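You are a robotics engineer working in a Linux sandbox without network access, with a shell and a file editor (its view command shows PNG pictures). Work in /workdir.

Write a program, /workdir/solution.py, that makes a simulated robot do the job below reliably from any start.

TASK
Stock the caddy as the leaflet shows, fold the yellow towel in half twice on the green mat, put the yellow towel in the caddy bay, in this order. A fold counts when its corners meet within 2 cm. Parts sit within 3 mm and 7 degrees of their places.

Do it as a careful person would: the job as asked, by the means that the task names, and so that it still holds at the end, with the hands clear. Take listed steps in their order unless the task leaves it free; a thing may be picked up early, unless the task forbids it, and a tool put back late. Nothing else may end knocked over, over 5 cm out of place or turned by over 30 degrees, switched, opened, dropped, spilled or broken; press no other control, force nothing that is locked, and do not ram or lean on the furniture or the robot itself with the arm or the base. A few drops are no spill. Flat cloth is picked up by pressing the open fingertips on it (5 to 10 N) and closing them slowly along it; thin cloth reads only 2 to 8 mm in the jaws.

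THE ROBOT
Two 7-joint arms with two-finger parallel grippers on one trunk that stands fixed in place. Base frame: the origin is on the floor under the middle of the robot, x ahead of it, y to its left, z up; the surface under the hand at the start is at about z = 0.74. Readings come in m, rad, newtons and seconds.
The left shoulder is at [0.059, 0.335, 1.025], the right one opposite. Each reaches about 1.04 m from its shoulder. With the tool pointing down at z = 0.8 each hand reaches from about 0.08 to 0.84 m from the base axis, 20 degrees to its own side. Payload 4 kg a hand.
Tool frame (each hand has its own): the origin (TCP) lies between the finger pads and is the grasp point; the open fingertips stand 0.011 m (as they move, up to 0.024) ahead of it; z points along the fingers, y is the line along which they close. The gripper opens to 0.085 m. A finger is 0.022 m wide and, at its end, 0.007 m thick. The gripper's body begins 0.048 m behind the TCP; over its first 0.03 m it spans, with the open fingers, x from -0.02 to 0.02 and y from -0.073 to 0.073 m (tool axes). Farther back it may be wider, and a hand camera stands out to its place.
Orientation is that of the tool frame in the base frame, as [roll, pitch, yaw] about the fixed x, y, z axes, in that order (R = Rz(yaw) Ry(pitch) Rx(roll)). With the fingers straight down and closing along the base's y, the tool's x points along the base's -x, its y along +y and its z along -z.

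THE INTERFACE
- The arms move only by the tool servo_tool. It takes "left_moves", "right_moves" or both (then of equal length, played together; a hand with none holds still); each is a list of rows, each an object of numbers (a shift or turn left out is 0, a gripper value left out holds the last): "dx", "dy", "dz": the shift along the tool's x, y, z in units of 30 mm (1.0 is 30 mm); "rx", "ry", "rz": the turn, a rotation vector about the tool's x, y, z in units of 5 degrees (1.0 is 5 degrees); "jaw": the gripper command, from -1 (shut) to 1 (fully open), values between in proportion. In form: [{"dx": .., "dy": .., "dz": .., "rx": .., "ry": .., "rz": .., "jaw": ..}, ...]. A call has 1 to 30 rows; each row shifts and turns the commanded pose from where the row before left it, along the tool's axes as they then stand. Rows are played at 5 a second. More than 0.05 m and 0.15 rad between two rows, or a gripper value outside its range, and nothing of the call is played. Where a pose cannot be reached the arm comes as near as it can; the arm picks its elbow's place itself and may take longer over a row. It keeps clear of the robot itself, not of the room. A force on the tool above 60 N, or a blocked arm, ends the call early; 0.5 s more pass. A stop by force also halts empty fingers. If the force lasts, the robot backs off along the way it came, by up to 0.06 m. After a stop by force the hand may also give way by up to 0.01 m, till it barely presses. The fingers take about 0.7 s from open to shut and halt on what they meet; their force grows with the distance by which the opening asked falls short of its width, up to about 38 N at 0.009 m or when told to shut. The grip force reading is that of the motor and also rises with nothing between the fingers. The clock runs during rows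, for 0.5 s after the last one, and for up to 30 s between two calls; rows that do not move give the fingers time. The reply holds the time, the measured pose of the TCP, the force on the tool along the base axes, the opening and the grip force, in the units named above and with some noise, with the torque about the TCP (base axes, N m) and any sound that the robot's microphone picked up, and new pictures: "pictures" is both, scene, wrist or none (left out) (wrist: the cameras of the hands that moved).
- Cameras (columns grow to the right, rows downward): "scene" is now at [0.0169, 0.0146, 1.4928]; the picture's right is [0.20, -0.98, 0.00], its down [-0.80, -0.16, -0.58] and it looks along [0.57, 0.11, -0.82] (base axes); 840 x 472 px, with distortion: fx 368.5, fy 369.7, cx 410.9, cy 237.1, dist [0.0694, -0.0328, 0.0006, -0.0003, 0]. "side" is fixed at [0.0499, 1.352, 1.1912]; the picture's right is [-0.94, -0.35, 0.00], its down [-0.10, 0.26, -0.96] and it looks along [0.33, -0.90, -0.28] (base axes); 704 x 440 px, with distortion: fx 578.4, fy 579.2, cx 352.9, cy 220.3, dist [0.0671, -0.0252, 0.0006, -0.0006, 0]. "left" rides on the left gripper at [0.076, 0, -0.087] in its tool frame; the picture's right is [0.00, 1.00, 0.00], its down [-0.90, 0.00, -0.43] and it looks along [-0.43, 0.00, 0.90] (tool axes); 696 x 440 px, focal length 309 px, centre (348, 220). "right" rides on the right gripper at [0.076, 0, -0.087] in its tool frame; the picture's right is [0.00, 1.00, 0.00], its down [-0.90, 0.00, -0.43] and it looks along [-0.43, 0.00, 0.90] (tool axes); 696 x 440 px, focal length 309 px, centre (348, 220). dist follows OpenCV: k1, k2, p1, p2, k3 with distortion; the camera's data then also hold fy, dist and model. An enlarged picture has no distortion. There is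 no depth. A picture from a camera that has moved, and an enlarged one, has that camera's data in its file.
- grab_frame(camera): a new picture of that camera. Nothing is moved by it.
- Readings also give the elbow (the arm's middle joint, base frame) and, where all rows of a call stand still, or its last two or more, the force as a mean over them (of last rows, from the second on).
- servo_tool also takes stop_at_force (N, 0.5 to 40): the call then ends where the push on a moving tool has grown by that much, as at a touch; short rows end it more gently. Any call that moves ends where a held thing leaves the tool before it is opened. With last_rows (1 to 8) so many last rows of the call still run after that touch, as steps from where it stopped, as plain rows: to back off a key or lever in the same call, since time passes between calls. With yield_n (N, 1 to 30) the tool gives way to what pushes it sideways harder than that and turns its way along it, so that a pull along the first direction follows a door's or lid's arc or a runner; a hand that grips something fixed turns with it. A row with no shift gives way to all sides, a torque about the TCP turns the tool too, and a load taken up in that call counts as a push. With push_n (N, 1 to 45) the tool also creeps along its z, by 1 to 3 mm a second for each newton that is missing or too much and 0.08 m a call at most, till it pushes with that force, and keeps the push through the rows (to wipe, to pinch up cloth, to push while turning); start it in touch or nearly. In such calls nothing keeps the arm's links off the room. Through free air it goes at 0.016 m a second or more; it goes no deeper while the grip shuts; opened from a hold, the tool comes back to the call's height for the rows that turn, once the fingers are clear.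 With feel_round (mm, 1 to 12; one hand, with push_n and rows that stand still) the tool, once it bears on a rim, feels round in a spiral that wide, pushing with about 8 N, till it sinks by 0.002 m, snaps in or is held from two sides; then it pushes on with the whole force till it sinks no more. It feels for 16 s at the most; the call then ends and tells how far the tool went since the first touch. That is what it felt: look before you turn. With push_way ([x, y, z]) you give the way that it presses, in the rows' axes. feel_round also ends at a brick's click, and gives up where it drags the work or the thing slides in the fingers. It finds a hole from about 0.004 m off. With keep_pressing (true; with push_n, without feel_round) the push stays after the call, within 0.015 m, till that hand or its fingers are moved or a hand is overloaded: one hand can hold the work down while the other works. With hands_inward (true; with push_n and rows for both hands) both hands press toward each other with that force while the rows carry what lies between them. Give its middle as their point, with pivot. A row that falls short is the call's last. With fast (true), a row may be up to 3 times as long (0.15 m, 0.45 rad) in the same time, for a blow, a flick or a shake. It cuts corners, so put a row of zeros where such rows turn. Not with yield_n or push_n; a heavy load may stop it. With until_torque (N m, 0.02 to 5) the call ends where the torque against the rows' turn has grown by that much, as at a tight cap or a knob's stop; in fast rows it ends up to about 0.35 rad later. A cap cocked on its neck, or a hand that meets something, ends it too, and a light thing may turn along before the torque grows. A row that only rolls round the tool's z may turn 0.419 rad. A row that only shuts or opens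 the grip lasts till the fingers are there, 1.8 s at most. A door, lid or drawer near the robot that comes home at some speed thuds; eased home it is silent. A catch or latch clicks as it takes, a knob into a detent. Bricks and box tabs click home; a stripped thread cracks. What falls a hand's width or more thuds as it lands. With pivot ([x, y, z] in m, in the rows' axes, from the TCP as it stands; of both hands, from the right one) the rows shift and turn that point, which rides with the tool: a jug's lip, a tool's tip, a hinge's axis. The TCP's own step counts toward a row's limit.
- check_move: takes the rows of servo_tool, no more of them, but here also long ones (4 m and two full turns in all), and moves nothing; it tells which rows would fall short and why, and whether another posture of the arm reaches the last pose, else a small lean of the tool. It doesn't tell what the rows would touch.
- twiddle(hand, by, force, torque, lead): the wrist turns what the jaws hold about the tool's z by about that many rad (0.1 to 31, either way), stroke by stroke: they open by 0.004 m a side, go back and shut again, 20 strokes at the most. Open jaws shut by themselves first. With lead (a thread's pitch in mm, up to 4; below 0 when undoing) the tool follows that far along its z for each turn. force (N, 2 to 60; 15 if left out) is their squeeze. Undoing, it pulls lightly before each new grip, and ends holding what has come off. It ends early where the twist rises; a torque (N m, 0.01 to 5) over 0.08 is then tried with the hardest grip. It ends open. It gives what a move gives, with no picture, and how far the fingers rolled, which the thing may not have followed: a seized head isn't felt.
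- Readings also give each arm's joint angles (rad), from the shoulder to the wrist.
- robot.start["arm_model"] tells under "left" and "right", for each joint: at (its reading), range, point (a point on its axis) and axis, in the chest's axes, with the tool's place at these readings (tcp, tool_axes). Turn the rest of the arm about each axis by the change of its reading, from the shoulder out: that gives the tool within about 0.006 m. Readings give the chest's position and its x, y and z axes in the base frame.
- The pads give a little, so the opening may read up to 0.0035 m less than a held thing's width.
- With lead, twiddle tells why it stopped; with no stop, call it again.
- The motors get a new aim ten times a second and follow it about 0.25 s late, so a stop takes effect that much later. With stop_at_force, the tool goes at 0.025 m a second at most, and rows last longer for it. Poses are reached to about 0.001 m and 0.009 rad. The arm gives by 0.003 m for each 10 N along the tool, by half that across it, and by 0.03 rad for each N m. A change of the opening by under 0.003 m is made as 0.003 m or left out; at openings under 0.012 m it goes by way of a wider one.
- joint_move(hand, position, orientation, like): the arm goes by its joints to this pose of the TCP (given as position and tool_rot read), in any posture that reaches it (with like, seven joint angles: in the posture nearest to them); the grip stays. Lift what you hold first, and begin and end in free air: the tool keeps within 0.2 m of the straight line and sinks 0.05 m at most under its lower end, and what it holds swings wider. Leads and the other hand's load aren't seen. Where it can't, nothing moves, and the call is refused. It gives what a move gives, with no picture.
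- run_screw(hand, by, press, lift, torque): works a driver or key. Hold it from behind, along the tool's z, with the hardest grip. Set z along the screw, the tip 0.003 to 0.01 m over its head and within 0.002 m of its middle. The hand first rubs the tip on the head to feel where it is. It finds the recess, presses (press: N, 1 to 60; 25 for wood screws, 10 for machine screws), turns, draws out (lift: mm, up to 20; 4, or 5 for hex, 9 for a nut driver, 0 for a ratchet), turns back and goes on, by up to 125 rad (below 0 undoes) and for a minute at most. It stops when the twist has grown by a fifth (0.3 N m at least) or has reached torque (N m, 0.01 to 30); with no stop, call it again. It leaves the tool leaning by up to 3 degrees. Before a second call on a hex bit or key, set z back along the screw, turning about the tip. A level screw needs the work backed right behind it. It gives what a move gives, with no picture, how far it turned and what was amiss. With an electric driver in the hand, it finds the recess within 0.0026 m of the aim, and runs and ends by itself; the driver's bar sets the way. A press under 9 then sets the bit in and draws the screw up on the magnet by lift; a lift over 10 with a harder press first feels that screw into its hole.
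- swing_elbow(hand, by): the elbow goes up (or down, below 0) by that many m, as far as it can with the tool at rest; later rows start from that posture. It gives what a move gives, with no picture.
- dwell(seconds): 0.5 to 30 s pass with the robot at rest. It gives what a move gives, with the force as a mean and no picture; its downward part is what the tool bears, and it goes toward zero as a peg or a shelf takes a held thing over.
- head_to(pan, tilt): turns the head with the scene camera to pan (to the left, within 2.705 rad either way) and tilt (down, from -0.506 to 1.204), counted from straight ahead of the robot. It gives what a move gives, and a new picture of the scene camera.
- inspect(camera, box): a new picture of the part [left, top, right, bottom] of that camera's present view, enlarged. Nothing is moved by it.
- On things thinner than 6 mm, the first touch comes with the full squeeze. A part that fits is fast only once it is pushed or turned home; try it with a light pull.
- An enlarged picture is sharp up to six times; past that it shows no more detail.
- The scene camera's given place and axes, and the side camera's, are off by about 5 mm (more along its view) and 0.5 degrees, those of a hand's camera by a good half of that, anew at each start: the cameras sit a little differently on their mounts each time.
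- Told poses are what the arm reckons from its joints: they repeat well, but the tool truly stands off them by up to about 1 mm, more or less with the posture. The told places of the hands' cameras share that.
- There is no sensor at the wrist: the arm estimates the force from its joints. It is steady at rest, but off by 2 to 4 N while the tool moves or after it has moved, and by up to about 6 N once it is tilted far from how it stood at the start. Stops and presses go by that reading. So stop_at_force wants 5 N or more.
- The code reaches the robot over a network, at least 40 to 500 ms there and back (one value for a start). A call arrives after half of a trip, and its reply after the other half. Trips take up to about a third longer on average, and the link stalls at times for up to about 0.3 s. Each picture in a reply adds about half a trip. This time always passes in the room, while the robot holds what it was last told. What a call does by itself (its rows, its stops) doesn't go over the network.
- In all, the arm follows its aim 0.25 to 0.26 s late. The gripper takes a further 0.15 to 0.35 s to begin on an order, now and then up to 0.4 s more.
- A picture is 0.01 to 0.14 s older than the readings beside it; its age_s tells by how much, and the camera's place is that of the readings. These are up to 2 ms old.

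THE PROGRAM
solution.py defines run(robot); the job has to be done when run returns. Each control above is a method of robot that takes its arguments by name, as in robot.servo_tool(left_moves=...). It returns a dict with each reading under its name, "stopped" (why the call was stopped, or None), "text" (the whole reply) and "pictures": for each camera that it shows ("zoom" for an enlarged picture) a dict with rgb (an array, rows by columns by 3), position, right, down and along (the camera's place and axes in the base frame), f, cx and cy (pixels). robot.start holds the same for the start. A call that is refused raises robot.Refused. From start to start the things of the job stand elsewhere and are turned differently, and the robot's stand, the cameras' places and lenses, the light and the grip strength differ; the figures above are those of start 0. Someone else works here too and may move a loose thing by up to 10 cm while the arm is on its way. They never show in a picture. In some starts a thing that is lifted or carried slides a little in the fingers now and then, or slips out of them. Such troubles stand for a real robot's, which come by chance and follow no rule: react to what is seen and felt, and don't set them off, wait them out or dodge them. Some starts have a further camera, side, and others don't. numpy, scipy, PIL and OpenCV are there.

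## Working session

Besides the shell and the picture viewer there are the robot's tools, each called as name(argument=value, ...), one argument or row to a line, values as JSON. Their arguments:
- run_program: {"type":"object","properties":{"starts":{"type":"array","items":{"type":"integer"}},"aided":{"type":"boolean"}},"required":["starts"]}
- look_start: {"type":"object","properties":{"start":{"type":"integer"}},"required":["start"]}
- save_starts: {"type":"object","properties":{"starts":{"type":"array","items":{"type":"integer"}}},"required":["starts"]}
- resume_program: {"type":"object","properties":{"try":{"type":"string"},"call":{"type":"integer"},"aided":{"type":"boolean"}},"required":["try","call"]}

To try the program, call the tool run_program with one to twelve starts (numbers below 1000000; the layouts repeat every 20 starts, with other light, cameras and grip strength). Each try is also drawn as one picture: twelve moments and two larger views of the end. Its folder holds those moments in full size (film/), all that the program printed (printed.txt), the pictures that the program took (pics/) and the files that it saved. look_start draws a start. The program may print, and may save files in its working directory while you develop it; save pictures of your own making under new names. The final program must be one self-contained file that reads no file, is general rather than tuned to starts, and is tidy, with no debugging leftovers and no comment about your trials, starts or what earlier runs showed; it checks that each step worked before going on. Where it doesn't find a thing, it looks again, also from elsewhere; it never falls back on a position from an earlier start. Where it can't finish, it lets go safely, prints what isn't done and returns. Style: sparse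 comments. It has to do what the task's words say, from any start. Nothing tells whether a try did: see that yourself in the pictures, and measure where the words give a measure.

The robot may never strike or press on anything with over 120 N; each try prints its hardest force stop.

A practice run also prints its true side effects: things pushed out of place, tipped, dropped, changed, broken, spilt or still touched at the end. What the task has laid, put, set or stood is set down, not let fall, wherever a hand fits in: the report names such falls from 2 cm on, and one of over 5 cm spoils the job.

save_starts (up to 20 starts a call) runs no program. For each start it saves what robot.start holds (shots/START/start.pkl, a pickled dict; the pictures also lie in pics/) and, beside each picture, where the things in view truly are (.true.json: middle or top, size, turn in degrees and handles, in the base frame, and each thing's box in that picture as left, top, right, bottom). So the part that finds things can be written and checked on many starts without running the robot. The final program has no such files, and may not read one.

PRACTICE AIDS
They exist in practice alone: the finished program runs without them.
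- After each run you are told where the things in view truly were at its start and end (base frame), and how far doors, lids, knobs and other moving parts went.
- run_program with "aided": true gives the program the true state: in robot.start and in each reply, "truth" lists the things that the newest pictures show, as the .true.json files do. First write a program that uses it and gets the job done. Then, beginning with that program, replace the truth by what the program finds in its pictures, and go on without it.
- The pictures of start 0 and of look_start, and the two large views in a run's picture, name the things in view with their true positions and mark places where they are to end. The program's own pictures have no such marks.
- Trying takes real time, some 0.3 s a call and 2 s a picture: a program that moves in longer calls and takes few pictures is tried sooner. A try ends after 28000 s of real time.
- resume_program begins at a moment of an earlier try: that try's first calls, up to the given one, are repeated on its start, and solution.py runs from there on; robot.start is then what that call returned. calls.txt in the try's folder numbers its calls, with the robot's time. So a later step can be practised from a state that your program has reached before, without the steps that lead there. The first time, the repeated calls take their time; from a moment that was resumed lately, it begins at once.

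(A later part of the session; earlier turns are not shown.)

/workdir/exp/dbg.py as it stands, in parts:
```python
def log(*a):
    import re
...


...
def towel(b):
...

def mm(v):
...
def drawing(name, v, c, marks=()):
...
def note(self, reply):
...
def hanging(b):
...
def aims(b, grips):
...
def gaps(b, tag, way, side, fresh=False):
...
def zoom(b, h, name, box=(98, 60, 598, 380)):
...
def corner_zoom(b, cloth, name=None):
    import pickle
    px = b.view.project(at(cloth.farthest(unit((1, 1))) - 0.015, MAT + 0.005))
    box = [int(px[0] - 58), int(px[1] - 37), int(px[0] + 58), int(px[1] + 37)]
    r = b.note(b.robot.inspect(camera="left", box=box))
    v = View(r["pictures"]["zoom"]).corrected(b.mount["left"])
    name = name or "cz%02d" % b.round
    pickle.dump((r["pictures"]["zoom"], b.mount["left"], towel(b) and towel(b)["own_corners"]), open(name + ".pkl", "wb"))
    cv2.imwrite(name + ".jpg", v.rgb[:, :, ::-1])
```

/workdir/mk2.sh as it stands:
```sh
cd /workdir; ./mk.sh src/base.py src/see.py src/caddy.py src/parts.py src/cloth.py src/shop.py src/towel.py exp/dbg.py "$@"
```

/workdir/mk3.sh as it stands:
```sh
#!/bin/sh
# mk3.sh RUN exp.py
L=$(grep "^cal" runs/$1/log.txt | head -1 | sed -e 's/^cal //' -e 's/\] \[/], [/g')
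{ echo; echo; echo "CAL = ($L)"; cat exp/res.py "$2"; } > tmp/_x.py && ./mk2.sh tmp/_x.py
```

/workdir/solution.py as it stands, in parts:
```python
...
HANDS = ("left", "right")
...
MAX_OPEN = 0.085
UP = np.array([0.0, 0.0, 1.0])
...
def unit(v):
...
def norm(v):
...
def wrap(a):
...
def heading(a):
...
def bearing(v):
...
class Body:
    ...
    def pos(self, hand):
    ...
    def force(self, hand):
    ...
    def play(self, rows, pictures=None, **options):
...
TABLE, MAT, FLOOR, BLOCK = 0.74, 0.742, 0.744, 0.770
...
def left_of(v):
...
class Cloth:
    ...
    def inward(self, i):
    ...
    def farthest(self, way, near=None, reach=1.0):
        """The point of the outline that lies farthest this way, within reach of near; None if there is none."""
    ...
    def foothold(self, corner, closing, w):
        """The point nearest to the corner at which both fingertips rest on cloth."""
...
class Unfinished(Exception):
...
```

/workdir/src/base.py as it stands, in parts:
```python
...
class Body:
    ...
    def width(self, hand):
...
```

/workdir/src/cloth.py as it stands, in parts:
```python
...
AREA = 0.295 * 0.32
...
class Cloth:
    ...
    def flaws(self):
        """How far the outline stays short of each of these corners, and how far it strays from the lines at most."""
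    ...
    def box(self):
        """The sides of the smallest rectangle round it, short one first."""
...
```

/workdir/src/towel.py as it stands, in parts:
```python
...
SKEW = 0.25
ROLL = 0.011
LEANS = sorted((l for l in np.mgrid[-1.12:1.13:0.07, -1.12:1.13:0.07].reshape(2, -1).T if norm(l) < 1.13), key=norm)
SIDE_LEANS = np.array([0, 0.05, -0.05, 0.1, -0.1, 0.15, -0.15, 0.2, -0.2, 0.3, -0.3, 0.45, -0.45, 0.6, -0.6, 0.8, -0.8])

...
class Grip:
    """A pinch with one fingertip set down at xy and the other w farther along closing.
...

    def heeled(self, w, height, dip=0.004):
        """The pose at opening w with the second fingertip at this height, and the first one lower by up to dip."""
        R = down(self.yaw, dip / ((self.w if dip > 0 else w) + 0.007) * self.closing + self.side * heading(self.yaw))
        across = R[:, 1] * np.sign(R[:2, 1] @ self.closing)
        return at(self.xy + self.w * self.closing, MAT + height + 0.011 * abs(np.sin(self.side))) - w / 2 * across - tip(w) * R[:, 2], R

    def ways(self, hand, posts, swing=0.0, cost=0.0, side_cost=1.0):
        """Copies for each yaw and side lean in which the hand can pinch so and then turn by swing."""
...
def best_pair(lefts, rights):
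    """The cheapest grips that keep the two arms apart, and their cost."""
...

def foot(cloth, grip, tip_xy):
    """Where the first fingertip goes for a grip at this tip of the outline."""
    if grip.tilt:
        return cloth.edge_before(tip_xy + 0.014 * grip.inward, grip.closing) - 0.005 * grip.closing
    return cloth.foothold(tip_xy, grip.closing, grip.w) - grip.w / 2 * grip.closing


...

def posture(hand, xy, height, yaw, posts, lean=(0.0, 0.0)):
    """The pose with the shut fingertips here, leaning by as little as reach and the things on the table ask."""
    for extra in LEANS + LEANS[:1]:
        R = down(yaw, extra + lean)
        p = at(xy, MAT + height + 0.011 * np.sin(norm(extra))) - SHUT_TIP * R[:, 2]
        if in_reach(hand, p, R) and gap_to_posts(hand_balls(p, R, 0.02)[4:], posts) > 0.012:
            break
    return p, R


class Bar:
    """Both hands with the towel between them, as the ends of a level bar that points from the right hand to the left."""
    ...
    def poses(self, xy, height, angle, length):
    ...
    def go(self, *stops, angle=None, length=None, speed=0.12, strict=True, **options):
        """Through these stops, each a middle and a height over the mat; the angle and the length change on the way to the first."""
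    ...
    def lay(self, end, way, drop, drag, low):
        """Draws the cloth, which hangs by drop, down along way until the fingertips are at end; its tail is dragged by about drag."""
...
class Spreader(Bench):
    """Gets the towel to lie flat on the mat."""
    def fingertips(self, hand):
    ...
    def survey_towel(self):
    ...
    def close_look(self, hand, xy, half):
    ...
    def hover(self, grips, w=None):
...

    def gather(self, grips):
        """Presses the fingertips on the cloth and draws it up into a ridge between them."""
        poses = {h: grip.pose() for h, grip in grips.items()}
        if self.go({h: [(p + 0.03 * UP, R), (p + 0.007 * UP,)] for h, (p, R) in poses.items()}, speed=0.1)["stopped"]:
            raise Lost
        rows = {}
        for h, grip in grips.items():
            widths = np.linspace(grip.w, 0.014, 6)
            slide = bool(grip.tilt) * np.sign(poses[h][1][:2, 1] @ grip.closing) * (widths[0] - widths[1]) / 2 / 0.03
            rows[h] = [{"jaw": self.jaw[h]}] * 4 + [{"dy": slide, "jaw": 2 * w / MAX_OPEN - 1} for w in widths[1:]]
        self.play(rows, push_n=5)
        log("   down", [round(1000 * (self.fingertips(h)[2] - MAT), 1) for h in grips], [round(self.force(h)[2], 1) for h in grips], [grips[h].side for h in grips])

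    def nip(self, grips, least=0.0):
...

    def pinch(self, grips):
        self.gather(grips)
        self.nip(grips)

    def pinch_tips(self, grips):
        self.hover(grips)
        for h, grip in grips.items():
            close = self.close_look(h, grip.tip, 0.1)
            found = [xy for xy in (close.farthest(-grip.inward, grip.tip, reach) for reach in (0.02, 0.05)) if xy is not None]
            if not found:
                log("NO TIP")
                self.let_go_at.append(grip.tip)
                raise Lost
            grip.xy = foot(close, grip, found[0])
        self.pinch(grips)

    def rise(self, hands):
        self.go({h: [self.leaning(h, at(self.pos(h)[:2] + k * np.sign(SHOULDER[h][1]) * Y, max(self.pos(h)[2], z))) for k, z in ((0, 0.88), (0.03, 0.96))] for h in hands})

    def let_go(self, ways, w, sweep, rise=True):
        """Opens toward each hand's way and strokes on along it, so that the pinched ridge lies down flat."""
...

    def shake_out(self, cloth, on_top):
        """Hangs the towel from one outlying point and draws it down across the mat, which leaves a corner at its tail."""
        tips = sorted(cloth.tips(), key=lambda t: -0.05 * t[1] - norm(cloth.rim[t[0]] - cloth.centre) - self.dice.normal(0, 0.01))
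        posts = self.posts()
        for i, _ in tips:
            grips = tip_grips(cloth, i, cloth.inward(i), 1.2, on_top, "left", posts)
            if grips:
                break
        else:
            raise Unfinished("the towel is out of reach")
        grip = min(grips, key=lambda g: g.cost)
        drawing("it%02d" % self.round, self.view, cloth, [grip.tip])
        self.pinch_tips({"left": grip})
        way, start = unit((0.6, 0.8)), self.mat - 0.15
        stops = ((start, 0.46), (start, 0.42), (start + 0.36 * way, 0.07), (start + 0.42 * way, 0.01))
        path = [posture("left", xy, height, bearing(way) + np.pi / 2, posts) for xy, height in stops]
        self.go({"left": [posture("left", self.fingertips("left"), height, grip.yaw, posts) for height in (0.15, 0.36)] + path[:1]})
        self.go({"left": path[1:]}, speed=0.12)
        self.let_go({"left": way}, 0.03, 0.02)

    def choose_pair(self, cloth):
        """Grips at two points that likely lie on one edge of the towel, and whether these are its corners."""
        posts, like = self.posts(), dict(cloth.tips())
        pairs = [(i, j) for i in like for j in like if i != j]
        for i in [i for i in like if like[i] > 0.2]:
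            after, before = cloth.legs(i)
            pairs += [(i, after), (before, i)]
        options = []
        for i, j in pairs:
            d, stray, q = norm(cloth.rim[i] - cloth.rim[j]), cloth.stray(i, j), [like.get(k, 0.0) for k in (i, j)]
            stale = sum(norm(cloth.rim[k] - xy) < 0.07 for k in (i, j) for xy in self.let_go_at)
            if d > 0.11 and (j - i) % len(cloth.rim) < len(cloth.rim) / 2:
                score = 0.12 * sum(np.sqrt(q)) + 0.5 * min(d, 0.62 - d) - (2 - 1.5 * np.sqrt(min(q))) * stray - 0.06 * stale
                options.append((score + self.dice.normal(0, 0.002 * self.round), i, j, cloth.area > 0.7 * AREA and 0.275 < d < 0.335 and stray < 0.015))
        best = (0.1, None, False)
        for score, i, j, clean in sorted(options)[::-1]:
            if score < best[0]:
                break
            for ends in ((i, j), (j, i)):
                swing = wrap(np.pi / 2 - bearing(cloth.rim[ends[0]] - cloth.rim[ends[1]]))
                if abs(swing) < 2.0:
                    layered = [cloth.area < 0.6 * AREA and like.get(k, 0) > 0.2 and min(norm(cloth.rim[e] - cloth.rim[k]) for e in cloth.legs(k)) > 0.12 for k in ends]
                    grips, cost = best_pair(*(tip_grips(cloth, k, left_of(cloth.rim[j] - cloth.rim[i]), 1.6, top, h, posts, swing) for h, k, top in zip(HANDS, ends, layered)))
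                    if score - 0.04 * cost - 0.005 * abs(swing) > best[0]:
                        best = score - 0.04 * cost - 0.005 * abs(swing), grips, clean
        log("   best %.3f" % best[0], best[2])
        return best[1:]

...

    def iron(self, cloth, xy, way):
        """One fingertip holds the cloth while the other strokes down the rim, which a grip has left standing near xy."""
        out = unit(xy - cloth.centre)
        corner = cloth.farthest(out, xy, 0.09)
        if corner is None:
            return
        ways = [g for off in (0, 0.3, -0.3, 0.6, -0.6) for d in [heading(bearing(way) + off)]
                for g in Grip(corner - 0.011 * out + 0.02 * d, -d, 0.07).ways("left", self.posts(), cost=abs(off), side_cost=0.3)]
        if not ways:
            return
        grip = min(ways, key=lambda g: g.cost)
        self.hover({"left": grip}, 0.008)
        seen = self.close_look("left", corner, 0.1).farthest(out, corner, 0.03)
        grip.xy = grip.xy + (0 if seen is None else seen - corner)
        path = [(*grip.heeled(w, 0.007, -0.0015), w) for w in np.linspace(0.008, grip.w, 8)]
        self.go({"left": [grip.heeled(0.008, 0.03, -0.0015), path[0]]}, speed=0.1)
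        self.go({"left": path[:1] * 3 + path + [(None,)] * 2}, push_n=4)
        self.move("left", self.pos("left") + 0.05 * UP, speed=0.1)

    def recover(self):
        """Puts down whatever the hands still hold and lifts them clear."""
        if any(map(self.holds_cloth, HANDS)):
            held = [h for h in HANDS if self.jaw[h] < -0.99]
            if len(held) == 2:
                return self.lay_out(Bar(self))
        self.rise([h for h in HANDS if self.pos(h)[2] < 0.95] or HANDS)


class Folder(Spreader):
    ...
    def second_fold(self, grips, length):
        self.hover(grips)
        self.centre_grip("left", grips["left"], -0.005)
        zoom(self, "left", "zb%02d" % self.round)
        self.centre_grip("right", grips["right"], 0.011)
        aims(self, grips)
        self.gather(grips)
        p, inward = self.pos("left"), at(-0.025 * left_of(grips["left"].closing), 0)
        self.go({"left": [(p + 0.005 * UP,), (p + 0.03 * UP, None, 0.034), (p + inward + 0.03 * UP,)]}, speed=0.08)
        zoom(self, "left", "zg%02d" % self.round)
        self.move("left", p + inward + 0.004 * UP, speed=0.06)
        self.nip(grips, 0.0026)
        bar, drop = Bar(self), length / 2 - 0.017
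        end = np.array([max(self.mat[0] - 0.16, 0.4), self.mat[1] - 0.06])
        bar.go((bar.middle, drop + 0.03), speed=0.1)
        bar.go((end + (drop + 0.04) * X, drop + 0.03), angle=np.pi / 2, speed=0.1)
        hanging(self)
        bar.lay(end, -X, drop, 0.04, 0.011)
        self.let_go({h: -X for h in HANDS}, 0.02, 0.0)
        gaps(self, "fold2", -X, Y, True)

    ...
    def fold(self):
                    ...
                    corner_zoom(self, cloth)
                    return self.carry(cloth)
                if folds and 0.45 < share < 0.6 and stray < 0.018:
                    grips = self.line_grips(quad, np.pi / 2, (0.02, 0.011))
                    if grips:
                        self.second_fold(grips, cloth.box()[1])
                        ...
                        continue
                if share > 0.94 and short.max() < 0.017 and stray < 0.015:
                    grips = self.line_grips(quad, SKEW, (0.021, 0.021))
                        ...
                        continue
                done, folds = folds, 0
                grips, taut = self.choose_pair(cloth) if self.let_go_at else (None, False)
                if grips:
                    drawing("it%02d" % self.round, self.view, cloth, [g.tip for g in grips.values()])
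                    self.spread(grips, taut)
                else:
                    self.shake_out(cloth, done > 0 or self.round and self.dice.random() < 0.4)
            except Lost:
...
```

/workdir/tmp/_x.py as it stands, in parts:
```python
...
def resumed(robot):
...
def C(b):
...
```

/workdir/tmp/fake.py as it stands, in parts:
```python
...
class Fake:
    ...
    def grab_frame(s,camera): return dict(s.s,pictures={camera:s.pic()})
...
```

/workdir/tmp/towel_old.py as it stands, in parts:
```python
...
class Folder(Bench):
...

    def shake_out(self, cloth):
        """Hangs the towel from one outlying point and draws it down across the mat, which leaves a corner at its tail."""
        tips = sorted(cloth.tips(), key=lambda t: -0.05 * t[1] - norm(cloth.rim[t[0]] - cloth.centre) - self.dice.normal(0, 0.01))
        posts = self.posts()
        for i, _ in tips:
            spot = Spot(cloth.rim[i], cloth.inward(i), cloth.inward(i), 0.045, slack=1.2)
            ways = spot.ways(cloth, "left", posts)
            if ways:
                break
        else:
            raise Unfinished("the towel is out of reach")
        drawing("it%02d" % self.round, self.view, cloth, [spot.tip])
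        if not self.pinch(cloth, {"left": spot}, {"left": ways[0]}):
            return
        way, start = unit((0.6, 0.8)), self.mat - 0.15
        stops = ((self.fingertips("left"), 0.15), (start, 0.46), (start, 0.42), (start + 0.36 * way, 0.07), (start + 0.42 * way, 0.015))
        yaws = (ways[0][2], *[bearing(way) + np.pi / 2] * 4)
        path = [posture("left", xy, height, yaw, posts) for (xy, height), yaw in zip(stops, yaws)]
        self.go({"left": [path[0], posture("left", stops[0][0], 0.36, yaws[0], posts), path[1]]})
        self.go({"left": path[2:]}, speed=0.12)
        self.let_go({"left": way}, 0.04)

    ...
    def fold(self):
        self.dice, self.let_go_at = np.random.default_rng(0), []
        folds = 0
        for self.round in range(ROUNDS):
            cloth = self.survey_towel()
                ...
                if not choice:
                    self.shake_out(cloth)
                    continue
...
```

View /workdir/tmp/m.png

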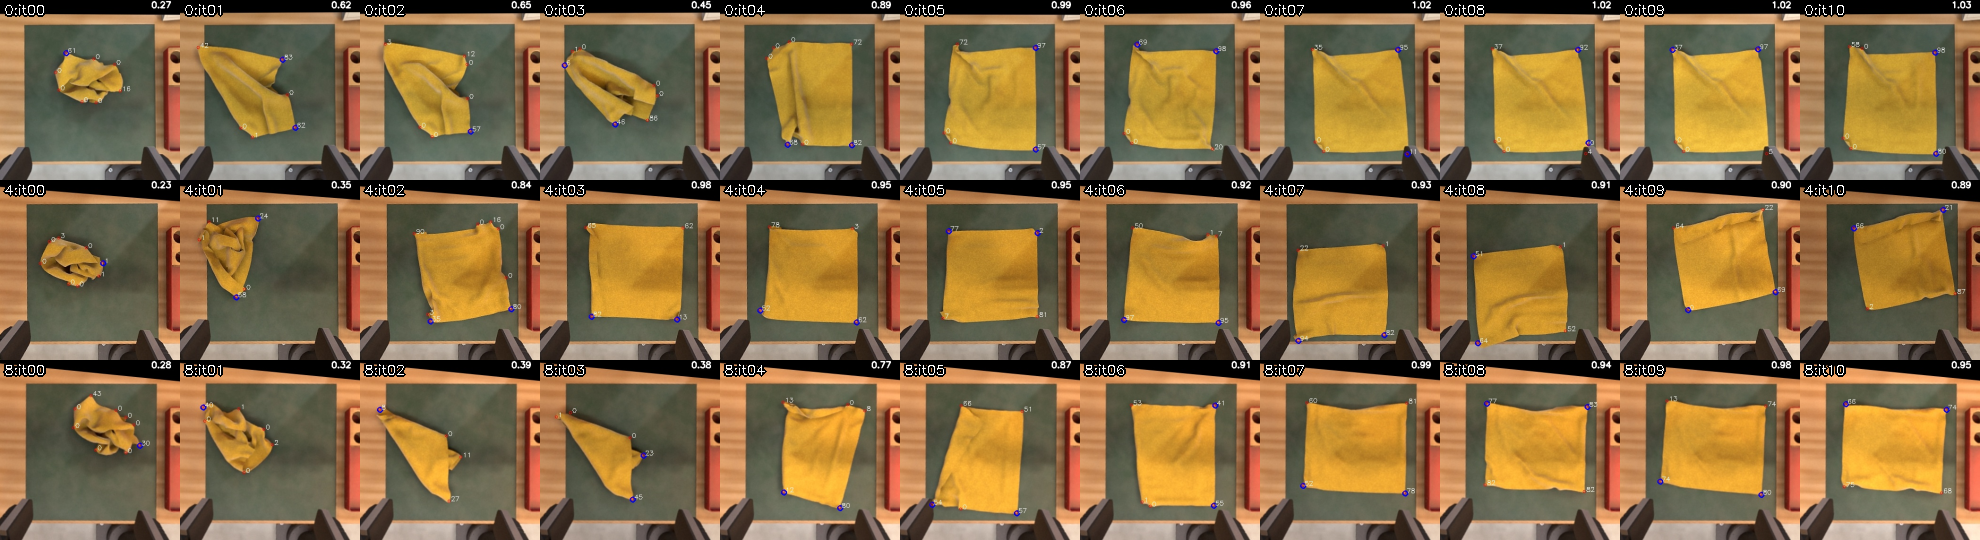

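```bash
cd /workdir && cp src/towel.py src/towel_v055.py.bak && python3 - <<'E'
s=open('src/towel.py').read()
def between(a,b): return s[s.index(a):s.index(b)]

s=s.replace(between('def foot(cloth','def posture('),'''def pleat_grips(cloth, spot, closing, slack, hand, posts, swing):
    """Ways to pinch the top layer as near to spot as may be, closing up to slack off this direction."""
    found = []
    for off in np.radians(np.arange(-75, 91, 15)):
        if abs(off) < slack:
            way = heading(bearing(closing) + off)
            middle = cloth.foothold(spot, way, PINCH)
            cost = 0.5 * abs(off) + 20 * max(0, norm(middle - spot) - 0.012)
            found += Grip(middle - PINCH / 2 * way, way, PINCH).ways(hand, posts, swing, cost, 0.4)
    return found


''')
s=s.replace("ROLL = 0.011\n","ROLL = 0.011\nPINCH = 0.04\n")
s=s.replace('''    def gather(self, grips):''','''    def gather(self, grips, one_sided=False):''')
s=s.replace('slide = bool(grip.tilt) * np.sign(poses[h][1][:2, 1] @ grip.closing) *','slide = one_sided * grip.sense() *')
s=s.replace('''    def heeled(self''','''    def sense(self):
        """Whether the second fingertip lies toward the tool's y or away from it."""
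        return np.sign(left_of(heading(self.yaw)) @ self.closing)

    def heeled(self''')
s=s.replace(between('    def pinch(self, grips)','    def rise('),'''    def pinch_pleats(self, grips):
        self.hover(grips)
        for h, grip in grips.items():
            middle = grip.xy + grip.w / 2 * grip.closing
            close = self.close_look(h, middle, 0.1)
            shift = close.foothold(middle, grip.closing, grip.w) - middle if close.found else X
            if norm(shift) > 0.025:
                log("NO TIP")
                self.let_go_at.append(middle)
                raise Lost
            grip.xy = grip.xy + shift
        aims(self, grips)
        self.gather(grips, len(grips) > 1)
        self.nip(grips)

    def open_pleats(self, grips):
        """Opens the fingers while they press on the cloth, which draws the pleat flat."""
        rows = {}
        for h, grip in grips.items():
            slide = (1 - len(grips)) * grip.sense() * 0.004 / 0.03
            rows[h] = [{"jaw": -1}] * 3 + [{"dy": slide, "jaw": 2 * w / MAX_OPEN - 1} for w in np.linspace(0.008, 0.048, 6)] + [{"dz": 0}] * 2
            for row in rows[h][-2:]:
                row["jaw"] = rows[h][-3]["jaw"]
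        self.play(rows, push_n=3)
        log("   opened", [round(1000 * (self.fingertips(h)[2] - MAT), 1) for h in grips], [round(self.force(h)[2], 1) for h in grips])
        self.let_go_at = [self.fingertips(h)[:2] for h in grips]
        self.go({h: [(self.pos(h) + 0.04 * UP,)] for h in grips}, speed=0.1)
        self.rise(grips)

''')
s=s.replace(between('    def shake_out','    def choose_pair'),'''    def shake_out(self, cloth):
        """Hangs the towel from near one outlying point and draws it down across the mat, which leaves a corner at its tail."""
        tips = sorted(cloth.tips(), key=lambda t: -0.05 * t[1] - norm(cloth.rim[t[0]] - cloth.centre) - self.dice.normal(0, 0.01))
        posts, way, start = self.posts(), unit((0.6, 0.8)), self.mat - 0.15
        for i, _ in tips:
            swing = wrap(bearing(-way) - bearing(cloth.inward(i)))
            grips = pleat_grips(cloth, cloth.rim[i] + 0.04 * cloth.inward(i), left_of(cloth.inward(i)), 1.2, "left", posts, swing)
            if grips:
                break
        else:
            raise Unfinished("the towel is out of reach")
        grip = min(grips, key=lambda g: g.cost)
        drawing("it%02d" % self.round, self.view, cloth, [grip.xy + grip.w / 2 * grip.closing])
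        self.pinch_pleats({"left": grip})
        stops = ((start, 0.44), (start, 0.40), (start + 0.34 * way, 0.07), (start + 0.40 * way, 0.01))
        path = [posture("left", xy, height, grip.yaw + swing, posts) for xy, height in stops]
        self.go({"left": [posture("left", self.fingertips("left"), height, grip.yaw, posts) for height in (0.15, 0.36)] + path[:1]})
        self.go({"left": path[1:]}, speed=0.12)
        self.open_pleats({"left": grip})

''')
s=s.replace(between('            for ends in ((i, j), (j, i)):','    def iron('),'''            spots = {k: (cloth.rim[(k + step * (20 if like.get(k, 0) > 0.01 else 8)) % n], unit(cloth.rim[(k + 32 * step) % n] - cloth.rim[(k + 6 * step) % n])) for k, step in ((i, 1), (j, -1))}
            for ends, way in (((i, j), -X), ((j, i), X)):
                swing = wrap(np.pi / 2 - bearing(cloth.rim[ends[0]] - cloth.rim[ends[1]]))
                if abs(swing) < 2.0:
                    grips, cost = best_pair(*(pleat_grips(cloth, *spots[k], 1.6, h, posts, swing) for h, k in zip(HANDS, ends)))
                    if score - 0.04 * cost - 0.005 * abs(swing) > best[0]:
                        best = score - 0.04 * cost - 0.005 * abs(swing), grips, way, clean
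        log("   best %.3f" % best[0], best[2:], best[1] and [(round(g.cost, 2), g.side) for g in best[1].values()])
        return best[1:]

    def lay_out(self, bar, grips, way, length=None):
        """Lays whatever hangs from the hands down along way."""
        near = np.array([max(self.mat[0] - 0.2, 0.29), self.mat[1] - 0.025])
        start = near + 0.33 * X * (way[0] < 0)
        bar.go((bar.middle, 0.36), length=length, strict=False)
        bar.go((start, 0.36), angle=np.pi / 2, strict=False)
        bar.go((start, 0.31), (start + 0.255 * way, 0.07), (start + 0.315 * way, 0.02), (start + 0.33 * way, 0.005), strict=False)
        self.open_pleats(grips)

    def spread(self, grips, way, taut):
        self.pinch_pleats(grips)
        bar = Bar(self)
        try:
            bar.go((bar.middle, 0.16), (bar.middle, 0.36), length=bar.length - 0.004, speed=0.15)
            if not taut:
                bar.go((np.array([max(self.mat[0] - 0.19, 0.3), self.mat[1]]), 0.37), angle=np.pi / 2, speed=0.15)
                bar.go((bar.middle, 0.37), length=0.44, stop_at_force=5)
                log("   taut", mm(bar.length))
        finally:
            self.lay_out(bar, grips, way, bar.length - 0.006 * (not taut))

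''')
s=s.replace("best = (0.1, None, False)\n","best, n = (0.1, None, None, False), len(cloth.rim)\n")
s=s.replace(between('    def iron(','    def recover'),'')
s=s.replace(between('        if any(map(self.holds_cloth, HANDS)):\n            held','        self.rise([h for h in HANDS if self.pos'),'''        if any(map(self.holds_cloth, HANDS)) and max(self.jaw.values()) < -0.99:
            bar = Bar(self)
            near = np.array([max(self.mat[0] - 0.17, 0.3), self.mat[1] - 0.025])
            bar.go((bar.middle, 0.3), strict=False)
            bar.go((near, 0.3), (near + 0.3 * X, 0.02), angle=np.pi / 2, strict=False)
            self.let_go({h: X for h in HANDS}, 0.02, 0.03)
''')
s=s.replace('''        self.pinch(grips)
''','''        self.gather(grips)
        self.nip(grips)
''')
# fold 2 is laid away from the robot
s=s.replace('''        end = np.array([max(self.mat[0] - 0.16, 0.4), self.mat[1] - 0.06])''','''        end = np.array([max(self.mat[0] - 0.15, 0.38) + drop, self.mat[1] - 0.07])''')
s=s.replace('''        bar.go((end + (drop + 0.04) * X, drop + 0.03), angle=np.pi / 2, speed=0.1)''','''        bar.go((end - (drop + 0.04) * X, drop + 0.03), angle=np.pi / 2, speed=0.1)''')
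s=s.replace('''        bar.lay(end, -X, drop, 0.04, 0.011)
        self.let_go({h: -X for h in HANDS}, 0.02, 0.0)
        gaps(self, "fold2", -X, Y, True)''','''        bar.lay(end, X, drop, 0.04, 0.011)
        self.let_go({h: X for h in HANDS}, 0.02, 0.0)
        gaps(self, "fold2", X, Y, True)''')
s=s.replace('''grips, taut = self.choose_pair(cloth) if self.let_go_at else (None, False)''','''grips, way, taut = self.choose_pair(cloth) if self.let_go_at else (None, None, False)''')
s=s.replace("[g.tip for g in grips.values()])\n                    self.spread(grips, taut)","[g.xy + g.w / 2 * g.closing for g in grips.values()])\n                    self.spread(grips, way, taut)")
s=s.replace("self.shake_out(cloth, done > 0 or self.round and self.dice.random() < 0.4)","self.shake_out(cloth)").replace("                done, folds = folds, 0\n","                folds = 0\n")
s=s.replace("if share > 0.94 and short.max() < 0.017 and stray < 0.015:","if share > 0.95 and short.max() < 0.011 and stray < 0.013:")
open('src/towel.py','w').write(s)
d=open('exp/dbg.py').read()
d=d.replace("cloth.farthest(unit((1, 1))) - 0.015","cloth.farthest(unit((-1, 1))) + (0.015, -0.015)")
open('exp/dbg.py','w').write(d)
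E
./mk2.sh exp/r2.py; python3 -m pyflakes solution.py 2>/dev/null | head; ls runs/055_start6; grep -n "grab_frame" runs/055_start6/calls.txt | sed -n 1,22p | cut -c1-90; grep "^===" runs/055_start6/log.txt | cut -c1-60
```

```text
calls.txt
cz04.jpg
cz04.pkl
film
film.png
it00.jpg
it01.jpg
it02.jpg
it03.jpg
it04.jpg
it99.jpg
log.txt
pics
printed.txt
solution.py
zb03.jpg
zg03.jpg
1:1 0.1 s grab_frame
4:4 8.3 s grab_frame
6:6 11.7 s grab_frame
8:8 15.2 s grab_frame
11:11 21.9 s grab_frame
13:13 25.4 s grab_frame
15:15 28.9 s grab_frame
17:17 32.5 s grab_frame
19:19 35.5 s grab_frame
29:29 60.6 s grab_frame
31:31 64.8 s grab_frame
32:32 65.0 s grab_frame
46:46 96.6 s grab_frame
48:48 101.2 s grab_frame
49:49 101.4 s grab_frame
55:55 125.1 s grab_frame
59:59 133.8 s grab_frame
64:64 141.0 s grab_frame
66:66 143.6 s grab_frame
68:68 148.6 s grab_frame
70:70 149.2 s grab_frame
79:79 168.9 s grab_frame
=== 0 32.4 folds 0 area 0.25 box [154, 194] short [19, 10, 1
=== 1 60.5 folds 0 area 0.54 box [208, 366] short [11, 27, 3
=== 2 96.5 folds 0 area 1.04 box [303, 330] short [4, 7, 11,
=== 3 143.4 folds 1 area 0.54 box [172, 308] short [11, 8, 2
=== 4 182.9 folds 2 area 0.27 box [156, 171] short [7, 5, 8,
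```

```bash
cd /workdir && cat > exp/p1.py <<'E'


_open = Spreader.open_pleats


def open_pleats(self, grips):
    hanging(self)
    for h in HANDS:
        zoom(self, h, "o%d%sa" % (self.round, h[0]), (198, 170, 498, 360))
    _open(self, grips)
    hanging(self)


Spreader.open_pleats = open_pleats


def run(robot):
    b = resumed(robot)
    for b.round in range(3):
        cloth = b.survey_towel()
        short, stray = cloth.flaws()
        log("===", b.round, "area %.2f" % (cloth.area / AREA), "box", mm(cloth.box()), "short", mm(short), "stray", mm(stray), towel(b)["lies_open"], mm(C(b)))
        zoom(b, "left", "s%d" % b.round, (148, 30, 548, 330))
        if b.round == 2:
            break
        grips, way, taut = b.choose_pair(cloth)
        drawing("it%02d" % b.round, b.view, cloth, [g.xy + g.w / 2 * g.closing for g in grips.values()])
        b.spread(grips, way, taut)
E
./mk3.sh 055_start6 exp/p1.py
```

```text
(no output)
```

resume_program(
  try="055_start6",
  call=46,
  aided=true,
)

```text
start 6: the program crashed; ended at 117 s after 13 calls; force stops 0; side effects: none; picture: runs/056_start6/film.png
truly, at the start (base frame, m): mix oil bottle middle [0.484, -0.225, 0.789], turned 4.0 degrees; mix oil bottle middle [0.43, -0.312, 0.789], turned -73.0 degrees; fuel stabilizer bottle middle [0.51, -0.312, 0.796], turned -76.0 degrees; grease jar middle [0.656, -0.226, 0.769], turned 61.0 degrees; plug socket middle [0.626, -0.304, 0.771], turned 137.0 degrees; long spark plug middle [0.36, -0.232, 0.787], turned 0.0 degrees; long spark plug middle [0.36, -0.28, 0.787], turned 0.0 degrees; tire gauge middle [0.36, -0.328, 0.808], turned 0.0 degrees; yellow towel middle [0.538, 0.258, 0.764], its own corners [[0.508, 0.277,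 0.743], [0.517, 0.155, 0.777], [0.472, 0.218, 0.779], [0.624, 0.315, 0.743]], 24% lying open; green mat top [0.5, 0.285, 0.742], turned -90.0 degrees; caddy bay top [0.419, -0.06, 0.744], turned -90.0 degrees; tractor caddy middle [0.475, -0.06, 0.757], turned -90.0 degrees
truly, at the end (base frame, m): mix oil bottle middle [0.484, -0.225, 0.789], turned 4.0 degrees; mix oil bottle middle [0.43, -0.312, 0.789], turned -73.0 degrees; fuel stabilizer bottle middle [0.51, -0.312, 0.796], turned -76.0 degrees; grease jar middle [0.656, -0.226, 0.769], turned 61.0 degrees; plug socket middle [0.626, -0.304, 0.771], turned 137.0 degrees; long spark plug middle [0.36, -0.232, 0.787], turned 0.0 degrees; long spark plug middle [0.36, -0.28, 0.787], turned 0.0 degrees; tire gauge middle [0.36, -0.328, 0.808], turned 0.0 degrees; yellow towel middle [0.491, 0.276, 0.743], its own corners [[0.633, 0.129, 0.755], [0.655, 0.414, 0.743], [0.337, 0.432, 0.743], [0.324, 0.134, 0.747]], 98% lying open; green mat top [0.5, 0.285, 0.742], turned -90.0 degrees; caddy bay top [0.419, -0.06, 0.744], turned -90.0 degrees; starter pawl box middle [0.4, 0.65, 0.75], turned 7.0 degrees; tractor caddy middle [0.475, -0.06, 0.757], turned -90.0 degrees
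Traceback (most recent call last):
  File "solution.py", line 1555, in run
    b.spread(grips, way, taut)
    ~~~~~~~~^^^^^^^^^^^^^^^^^^
  File "solution.py", line 1169, in spread
    self.pinch_pleats(grips)
    ~~~~~~~~~~~~~~~~~^^^^^^^
  File "solution.py", line 1083, in pinch_pleats
    self.nip(grips)
    ~~~~~~~~^^^^^^^
  File "solution.py", line 1061, in nip
    self.check_hold(grips, least)
    ~~~~~~~~~~~~~~~^^^^^^^^^^^^^^
  File "solution.py", line 1068, in check_hold
    raise Lost
<run_path>.Lost
```

```bash
cd /workdir; cat runs/056*/log.txt | cut -c1-220; tail -5 runs/056*/printed.txt; AR=0.7 python3 mont.py 056 4 480 s o
```

```text
=== 0 area 1.04 box [303, 330] short [4, 7, 12, 8] stray 9 0.98 [[632, 130, 754], [655, 414, 743], [338, 432, 743], [325, 135, 747]]
   best 0.314 (array([-1., -0.]), True) [(0.01, 0.0), (0.02, 0.0)]
   aims {'left': [(243, 305), (-42, 309), (-39, -8), (258, -1)], 'right': [(-43, -297), (241, -320), (259, -3), (-38, 10)]} [(-3.21, 0.0), (3.14, 0.0)]
   down [2.1, 1.7] [6.6, 6.2] [0.0, 0.0]
      > 110.4 stopped in row 10 (left hand): the held thing left the tool
   pinched [0.0, 0.0]
    self.check_hold(grips, least)
    ~~~~~~~~~~~~~~~^^^^^^^^^^^^^^
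  File "solution.py", line 1068, in check_hold
    raise Lost
<run_path>.Lost
1
```

View /workdir/tmp/m.png

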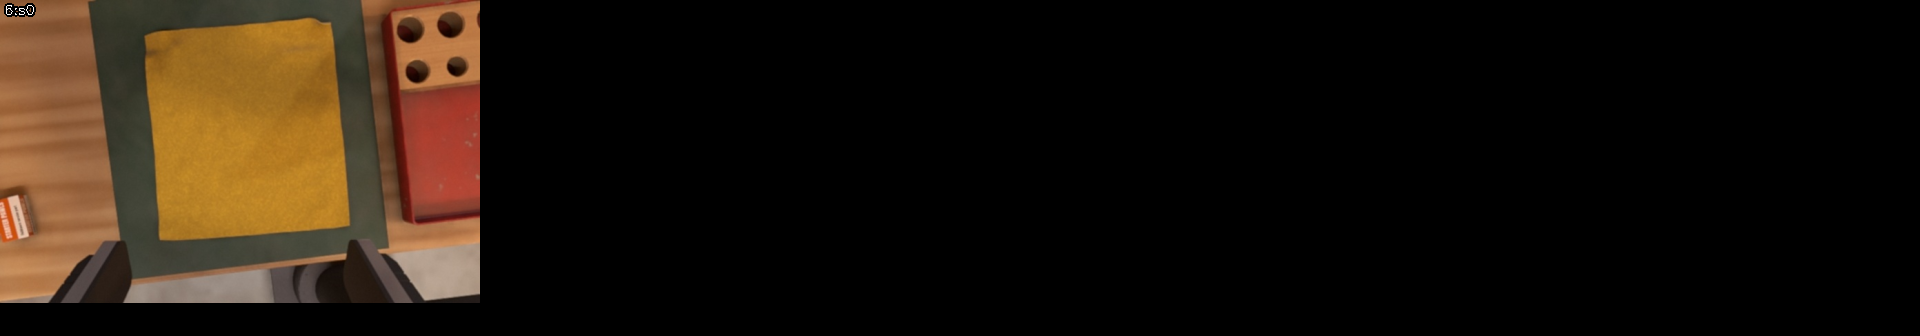

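```bash
cd /workdir && cat > exp/p2.py <<'E'


def tr(b, tag):
    b.n = getattr(b, "n", 0) + 1
    zoom(b, "left", "t%02d" % b.n, (248, 230, 448, 370))
    b.note(b.robot.grab_frame(camera="scene"))
    log(b.n, tag, [round(1000 * b.width(h), 1) for h in HANDS], [mm(b.fingertips(h) - [0, 0, MAT]) for h in HANDS], mm(C(b)[2:] - [0, 0, MAT]))


def run(robot):
    b = resumed(robot)
    cloth = b.survey_towel()
    grips, way, taut = b.choose_pair(cloth)
    b.hover(grips)
    tr(b, "hover")
    b.gather(grips, True)
    tr(b, "gathered")
    for zs in ((1, 1.5, 2), (0.5, 1, 1.5, 2), (2, 8), (8, 16)):
        b.go({h: [(b.pos(h) + z / 1000 * UP, None, 0.0) for z in zs] for h in grips})
        tr(b, "nip")
E
./mk3.sh 055_start6 exp/p2.py
```

```text
(no output)
```

resume_program(
  try="055_start6",
  call=46,
  aided=true,
)

```text
start 6: the program ran to its end; ended at 113 s after 21 calls; force stops 0; side effects: caddy towel is still touched; picture: runs/057_start6/film.png
truly, at the start (base frame, m): mix oil bottle middle [0.484, -0.225, 0.789], turned 4.0 degrees; mix oil bottle middle [0.43, -0.312, 0.789], turned -73.0 degrees; fuel stabilizer bottle middle [0.51, -0.312, 0.796], turned -76.0 degrees; grease jar middle [0.656, -0.226, 0.769], turned 61.0 degrees; plug socket middle [0.626, -0.304, 0.771], turned 137.0 degrees; long spark plug middle [0.36, -0.232, 0.787], turned 0.0 degrees; long spark plug middle [0.36, -0.28, 0.787], turned 0.0 degrees; tire gauge middle [0.36, -0.328, 0.808], turned 0.0 degrees; yellow towel middle [0.538, 0.258, 0.764], its own corners [[0.508, 0.277, 0.743], [0.517, 0.155, 0.777], [0.472, 0.218, 0.779], [0.624, 0.315, 0.743]], 24% lying open; green mat top [0.5, 0.285, 0.742], turned -90.0 degrees;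 caddy bay top [0.419, -0.06, 0.744], turned -90.0 degrees; tractor caddy middle [0.475, -0.06, 0.757], turned -90.0 degrees
truly, at the end (base frame, m): mix oil bottle middle [0.484, -0.225, 0.789], turned 4.0 degrees; mix oil bottle middle [0.43, -0.312, 0.789], turned -73.0 degrees; fuel stabilizer bottle middle [0.51, -0.312, 0.796], turned -76.0 degrees; grease jar middle [0.656, -0.226, 0.769], turned 61.0 degrees; long spark plug middle [0.36, -0.232, 0.787], turned 0.0 degrees; long spark plug middle [0.36, -0.28, 0.787], turned 0.0 degrees; tire gauge middle [0.36, -0.328, 0.808], turned 0.0 degrees; yellow towel middle [0.488, 0.277, 0.749], its own corners [[0.631, 0.126, 0.755], [0.653, 0.414, 0.743], [0.332, 0.396, 0.743], [0.325, 0.175, 0.743]], 92% lying open; green mat top [0.5, 0.285, 0.742], turned -90.0 degrees; caddy bay top [0.419, -0.06, 0.744], turned -90.0 degrees; starter pawl box middle [0.4, 0.65, 0.75], turned 7.0 degrees; tractor caddy middle [0.475, -0.06, 0.757], turned -90.0 degrees
```

```bash
cd /workdir; cat runs/057*/log.txt | cut -c1-220; tail -5 runs/057*/printed.txt; AR=0.7 python3 mont.py 057 3 480 t
```

```text
   best 0.318 (array([-1., -0.]), True) [(0.01, 0.0), (0.02, 0.0)]
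1 hover [39.6, 40.0] [[340, 390, 69], [334, 175, 67]] [[338, 432, 1], [325, 135, 5]]
   down [2.0, 1.8] [4.7, 5.2] [0.0, 0.0]
2 gathered [14.0, 13.2] [[342, 379, 2], [334, 188, 2]] [[334, 411, 1], [326, 154, 8]]
3 nip [6.0, 4.4] [[341, 377, 2], [333, 190, 2]] [[334, 409, 1], [325, 162, 7]]
4 nip [5.6, 4.4] [[340, 377, 3], [333, 190, 3]] [[333, 408, 1], [324, 162, 5]]
5 nip [5.6, 4.4] [[341, 377, 11], [332, 190, 11]] [[333, 406, 1], [324, 164, 1]]
6 nip [5.6, 4.4] [[340, 377, 27], [332, 190, 27]] [[332, 396, 1], [325, 175, 1]]
6
```

View /workdir/tmp/m.png

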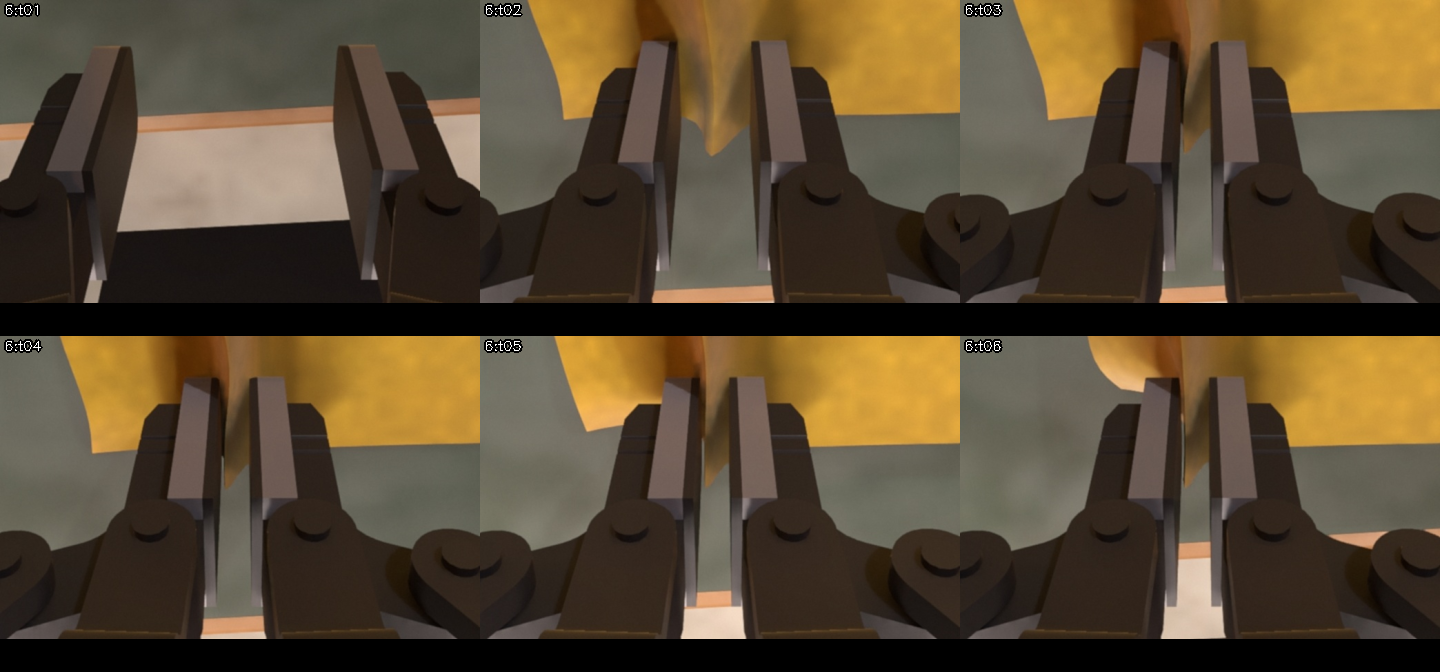

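```bash
cd /workdir && sed -i 's/^PINCH = 0.04$/PINCH = 0.047/; s/step \* (20 if like/step * (21 if like/; s/np.linspace(0.008, 0.048, 6)\]/np.linspace(0.008, 0.056, 7)]/' src/towel.py && ./mk3.sh 055_start6 exp/p1.py
```

```text
(no output)
```

resume_program(
  try="055_start6",
  call=46,
  aided=true,
)

```text
start 6: the program ran to its end; ended at 166 s after 43 calls; force stops 0; side effects: none; picture: runs/058_start6/film.png
truly, at the start (base frame, m): mix oil bottle middle [0.484, -0.225, 0.789], turned 4.0 degrees; mix oil bottle middle [0.43, -0.312, 0.789], turned -73.0 degrees; fuel stabilizer bottle middle [0.51, -0.312, 0.796], turned -76.0 degrees; grease jar middle [0.656, -0.226, 0.769], turned 61.0 degrees; plug socket middle [0.626, -0.304, 0.771], turned 137.0 degrees; long spark plug middle [0.36, -0.232, 0.787], turned 0.0 degrees; long spark plug middle [0.36, -0.28, 0.787], turned 0.0 degrees; tire gauge middle [0.36, -0.328, 0.808], turned 0.0 degrees; yellow towel middle [0.538, 0.258, 0.764], its own corners [[0.508, 0.277, 0.743], [0.517, 0.155, 0.777], [0.472, 0.218, 0.779], [0.624, 0.315, 0.743]], 24% lying open; green mat top [0.5, 0.285, 0.742], turned -90.0 degrees; caddy bay top [0.419, -0.06, 0.744], turned -90.0 degrees; tractor caddy middle [0.475, -0.06, 0.757], turned -90.0 degrees
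truly, at the end (base frame, m): mix oil bottle middle [0.484, -0.225, 0.789], turned 4.0 degrees; mix oil bottle middle [0.43, -0.312, 0.789], turned -73.0 degrees; fuel stabilizer bottle middle [0.51, -0.312, 0.796], turned -76.0 degrees; grease jar middle [0.656, -0.226, 0.769], turned 61.0 degrees; plug socket middle [0.626, -0.304, 0.771], turned 137.0 degrees; long spark plug middle [0.36, -0.232, 0.787], turned 0.0 degrees; long spark plug middle [0.36, -0.28, 0.787], turned 0.0 degrees; tire gauge middle [0.36, -0.328, 0.808], turned 0.0 degrees; yellow towel middle [0.469, 0.251, 0.747], its own corners [[0.625, 0.104, 0.747], [0.623, 0.392, 0.745], [0.32, 0.387, 0.743], [0.316, 0.152, 0.743]], 84% lying open; green mat top [0.5, 0.285, 0.742], turned -90.0 degrees; caddy bay top [0.419, -0.06, 0.744], turned -90.0 degrees; tractor caddy middle [0.475, -0.06, 0.757], turned -90.0 degrees; leaflet middle [0.829, -0.175, 0.873], turned -82.0 degrees
```

```bash
cd /workdir; cat runs/058*/log.txt | cut -c1-220; tail -5 runs/058*/printed.txt; AR=0.7 python3 mont.py 058 4 480 s o
```

```text
=== 0 area 1.04 box [303, 329] short [4, 7, 11, 8] stray 8 0.98 [[632, 130, 754], [655, 414, 743], [338, 432, 743], [325, 135, 747]]
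   best 0.318 (array([-1., -0.]), True) [(0.01, 0.0), (0.02, 0.0)]
   aims {'left': [(235, 305), (-50, 310), (-48, -8), (249, -2)], 'right': [(-45, -297), (239, -319), (255, -2), (-42, 10)]} [(-3.2, 0.0), (3.14, 0.0)]
   down [2.1, 1.8] [7.8, 7.3] [0.0, 0.0]
   pinched [0.0024, 0.0024]
   hanging [[589, 104, 12], [598, 394, 1], [296, 369, 13], [300, 149, 9]]
   opened [3.8, 3.0] [-2.6, -0.1]
   hanging [[589, 104, 12], [595, 395, 1], [306, 397, 1], [305, 139, 2]]
=== 1 area 0.92 box [296, 326] short [3, 7, 23, 17] stray 24 0.87 [[589, 104, 754], [595, 395, 743], [306, 397, 743], [305, 139, 744]]
   best 0.287 (array([1., 0.]), True) [(0.0, 0.0), (0.06, -0.1)]
   aims {'left': [(249, -33), (-40, 7), (-76, -279), (180, -311)], 'right': [(-39, -8), (250, 28), (210, 314), (-45, 278)]} [(-3.02, 0.0), (3.0, -0.1)]
   down [2.5, 2.5] [7.3, 6.5] [0.0, -0.1]
   pinched [0.0028, 0.0024]
   hanging [[625, 151, 2], [617, 373, 1], [319, 387, 1], [316, 152, 1]]
   opened [0.1, 1.4] [-2.1, 1.6]
   hanging [[625, 104, 5], [623, 392, 3], [320, 387, 1], [316, 152, 1]]
=== 2 area 0.89 box [293, 330] short [15, 1, 2, 2] stray 33 0.84 [[625, 104, 747], [623, 392, 745], [320, 387, 743], [316, 152, 743]]
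7
```

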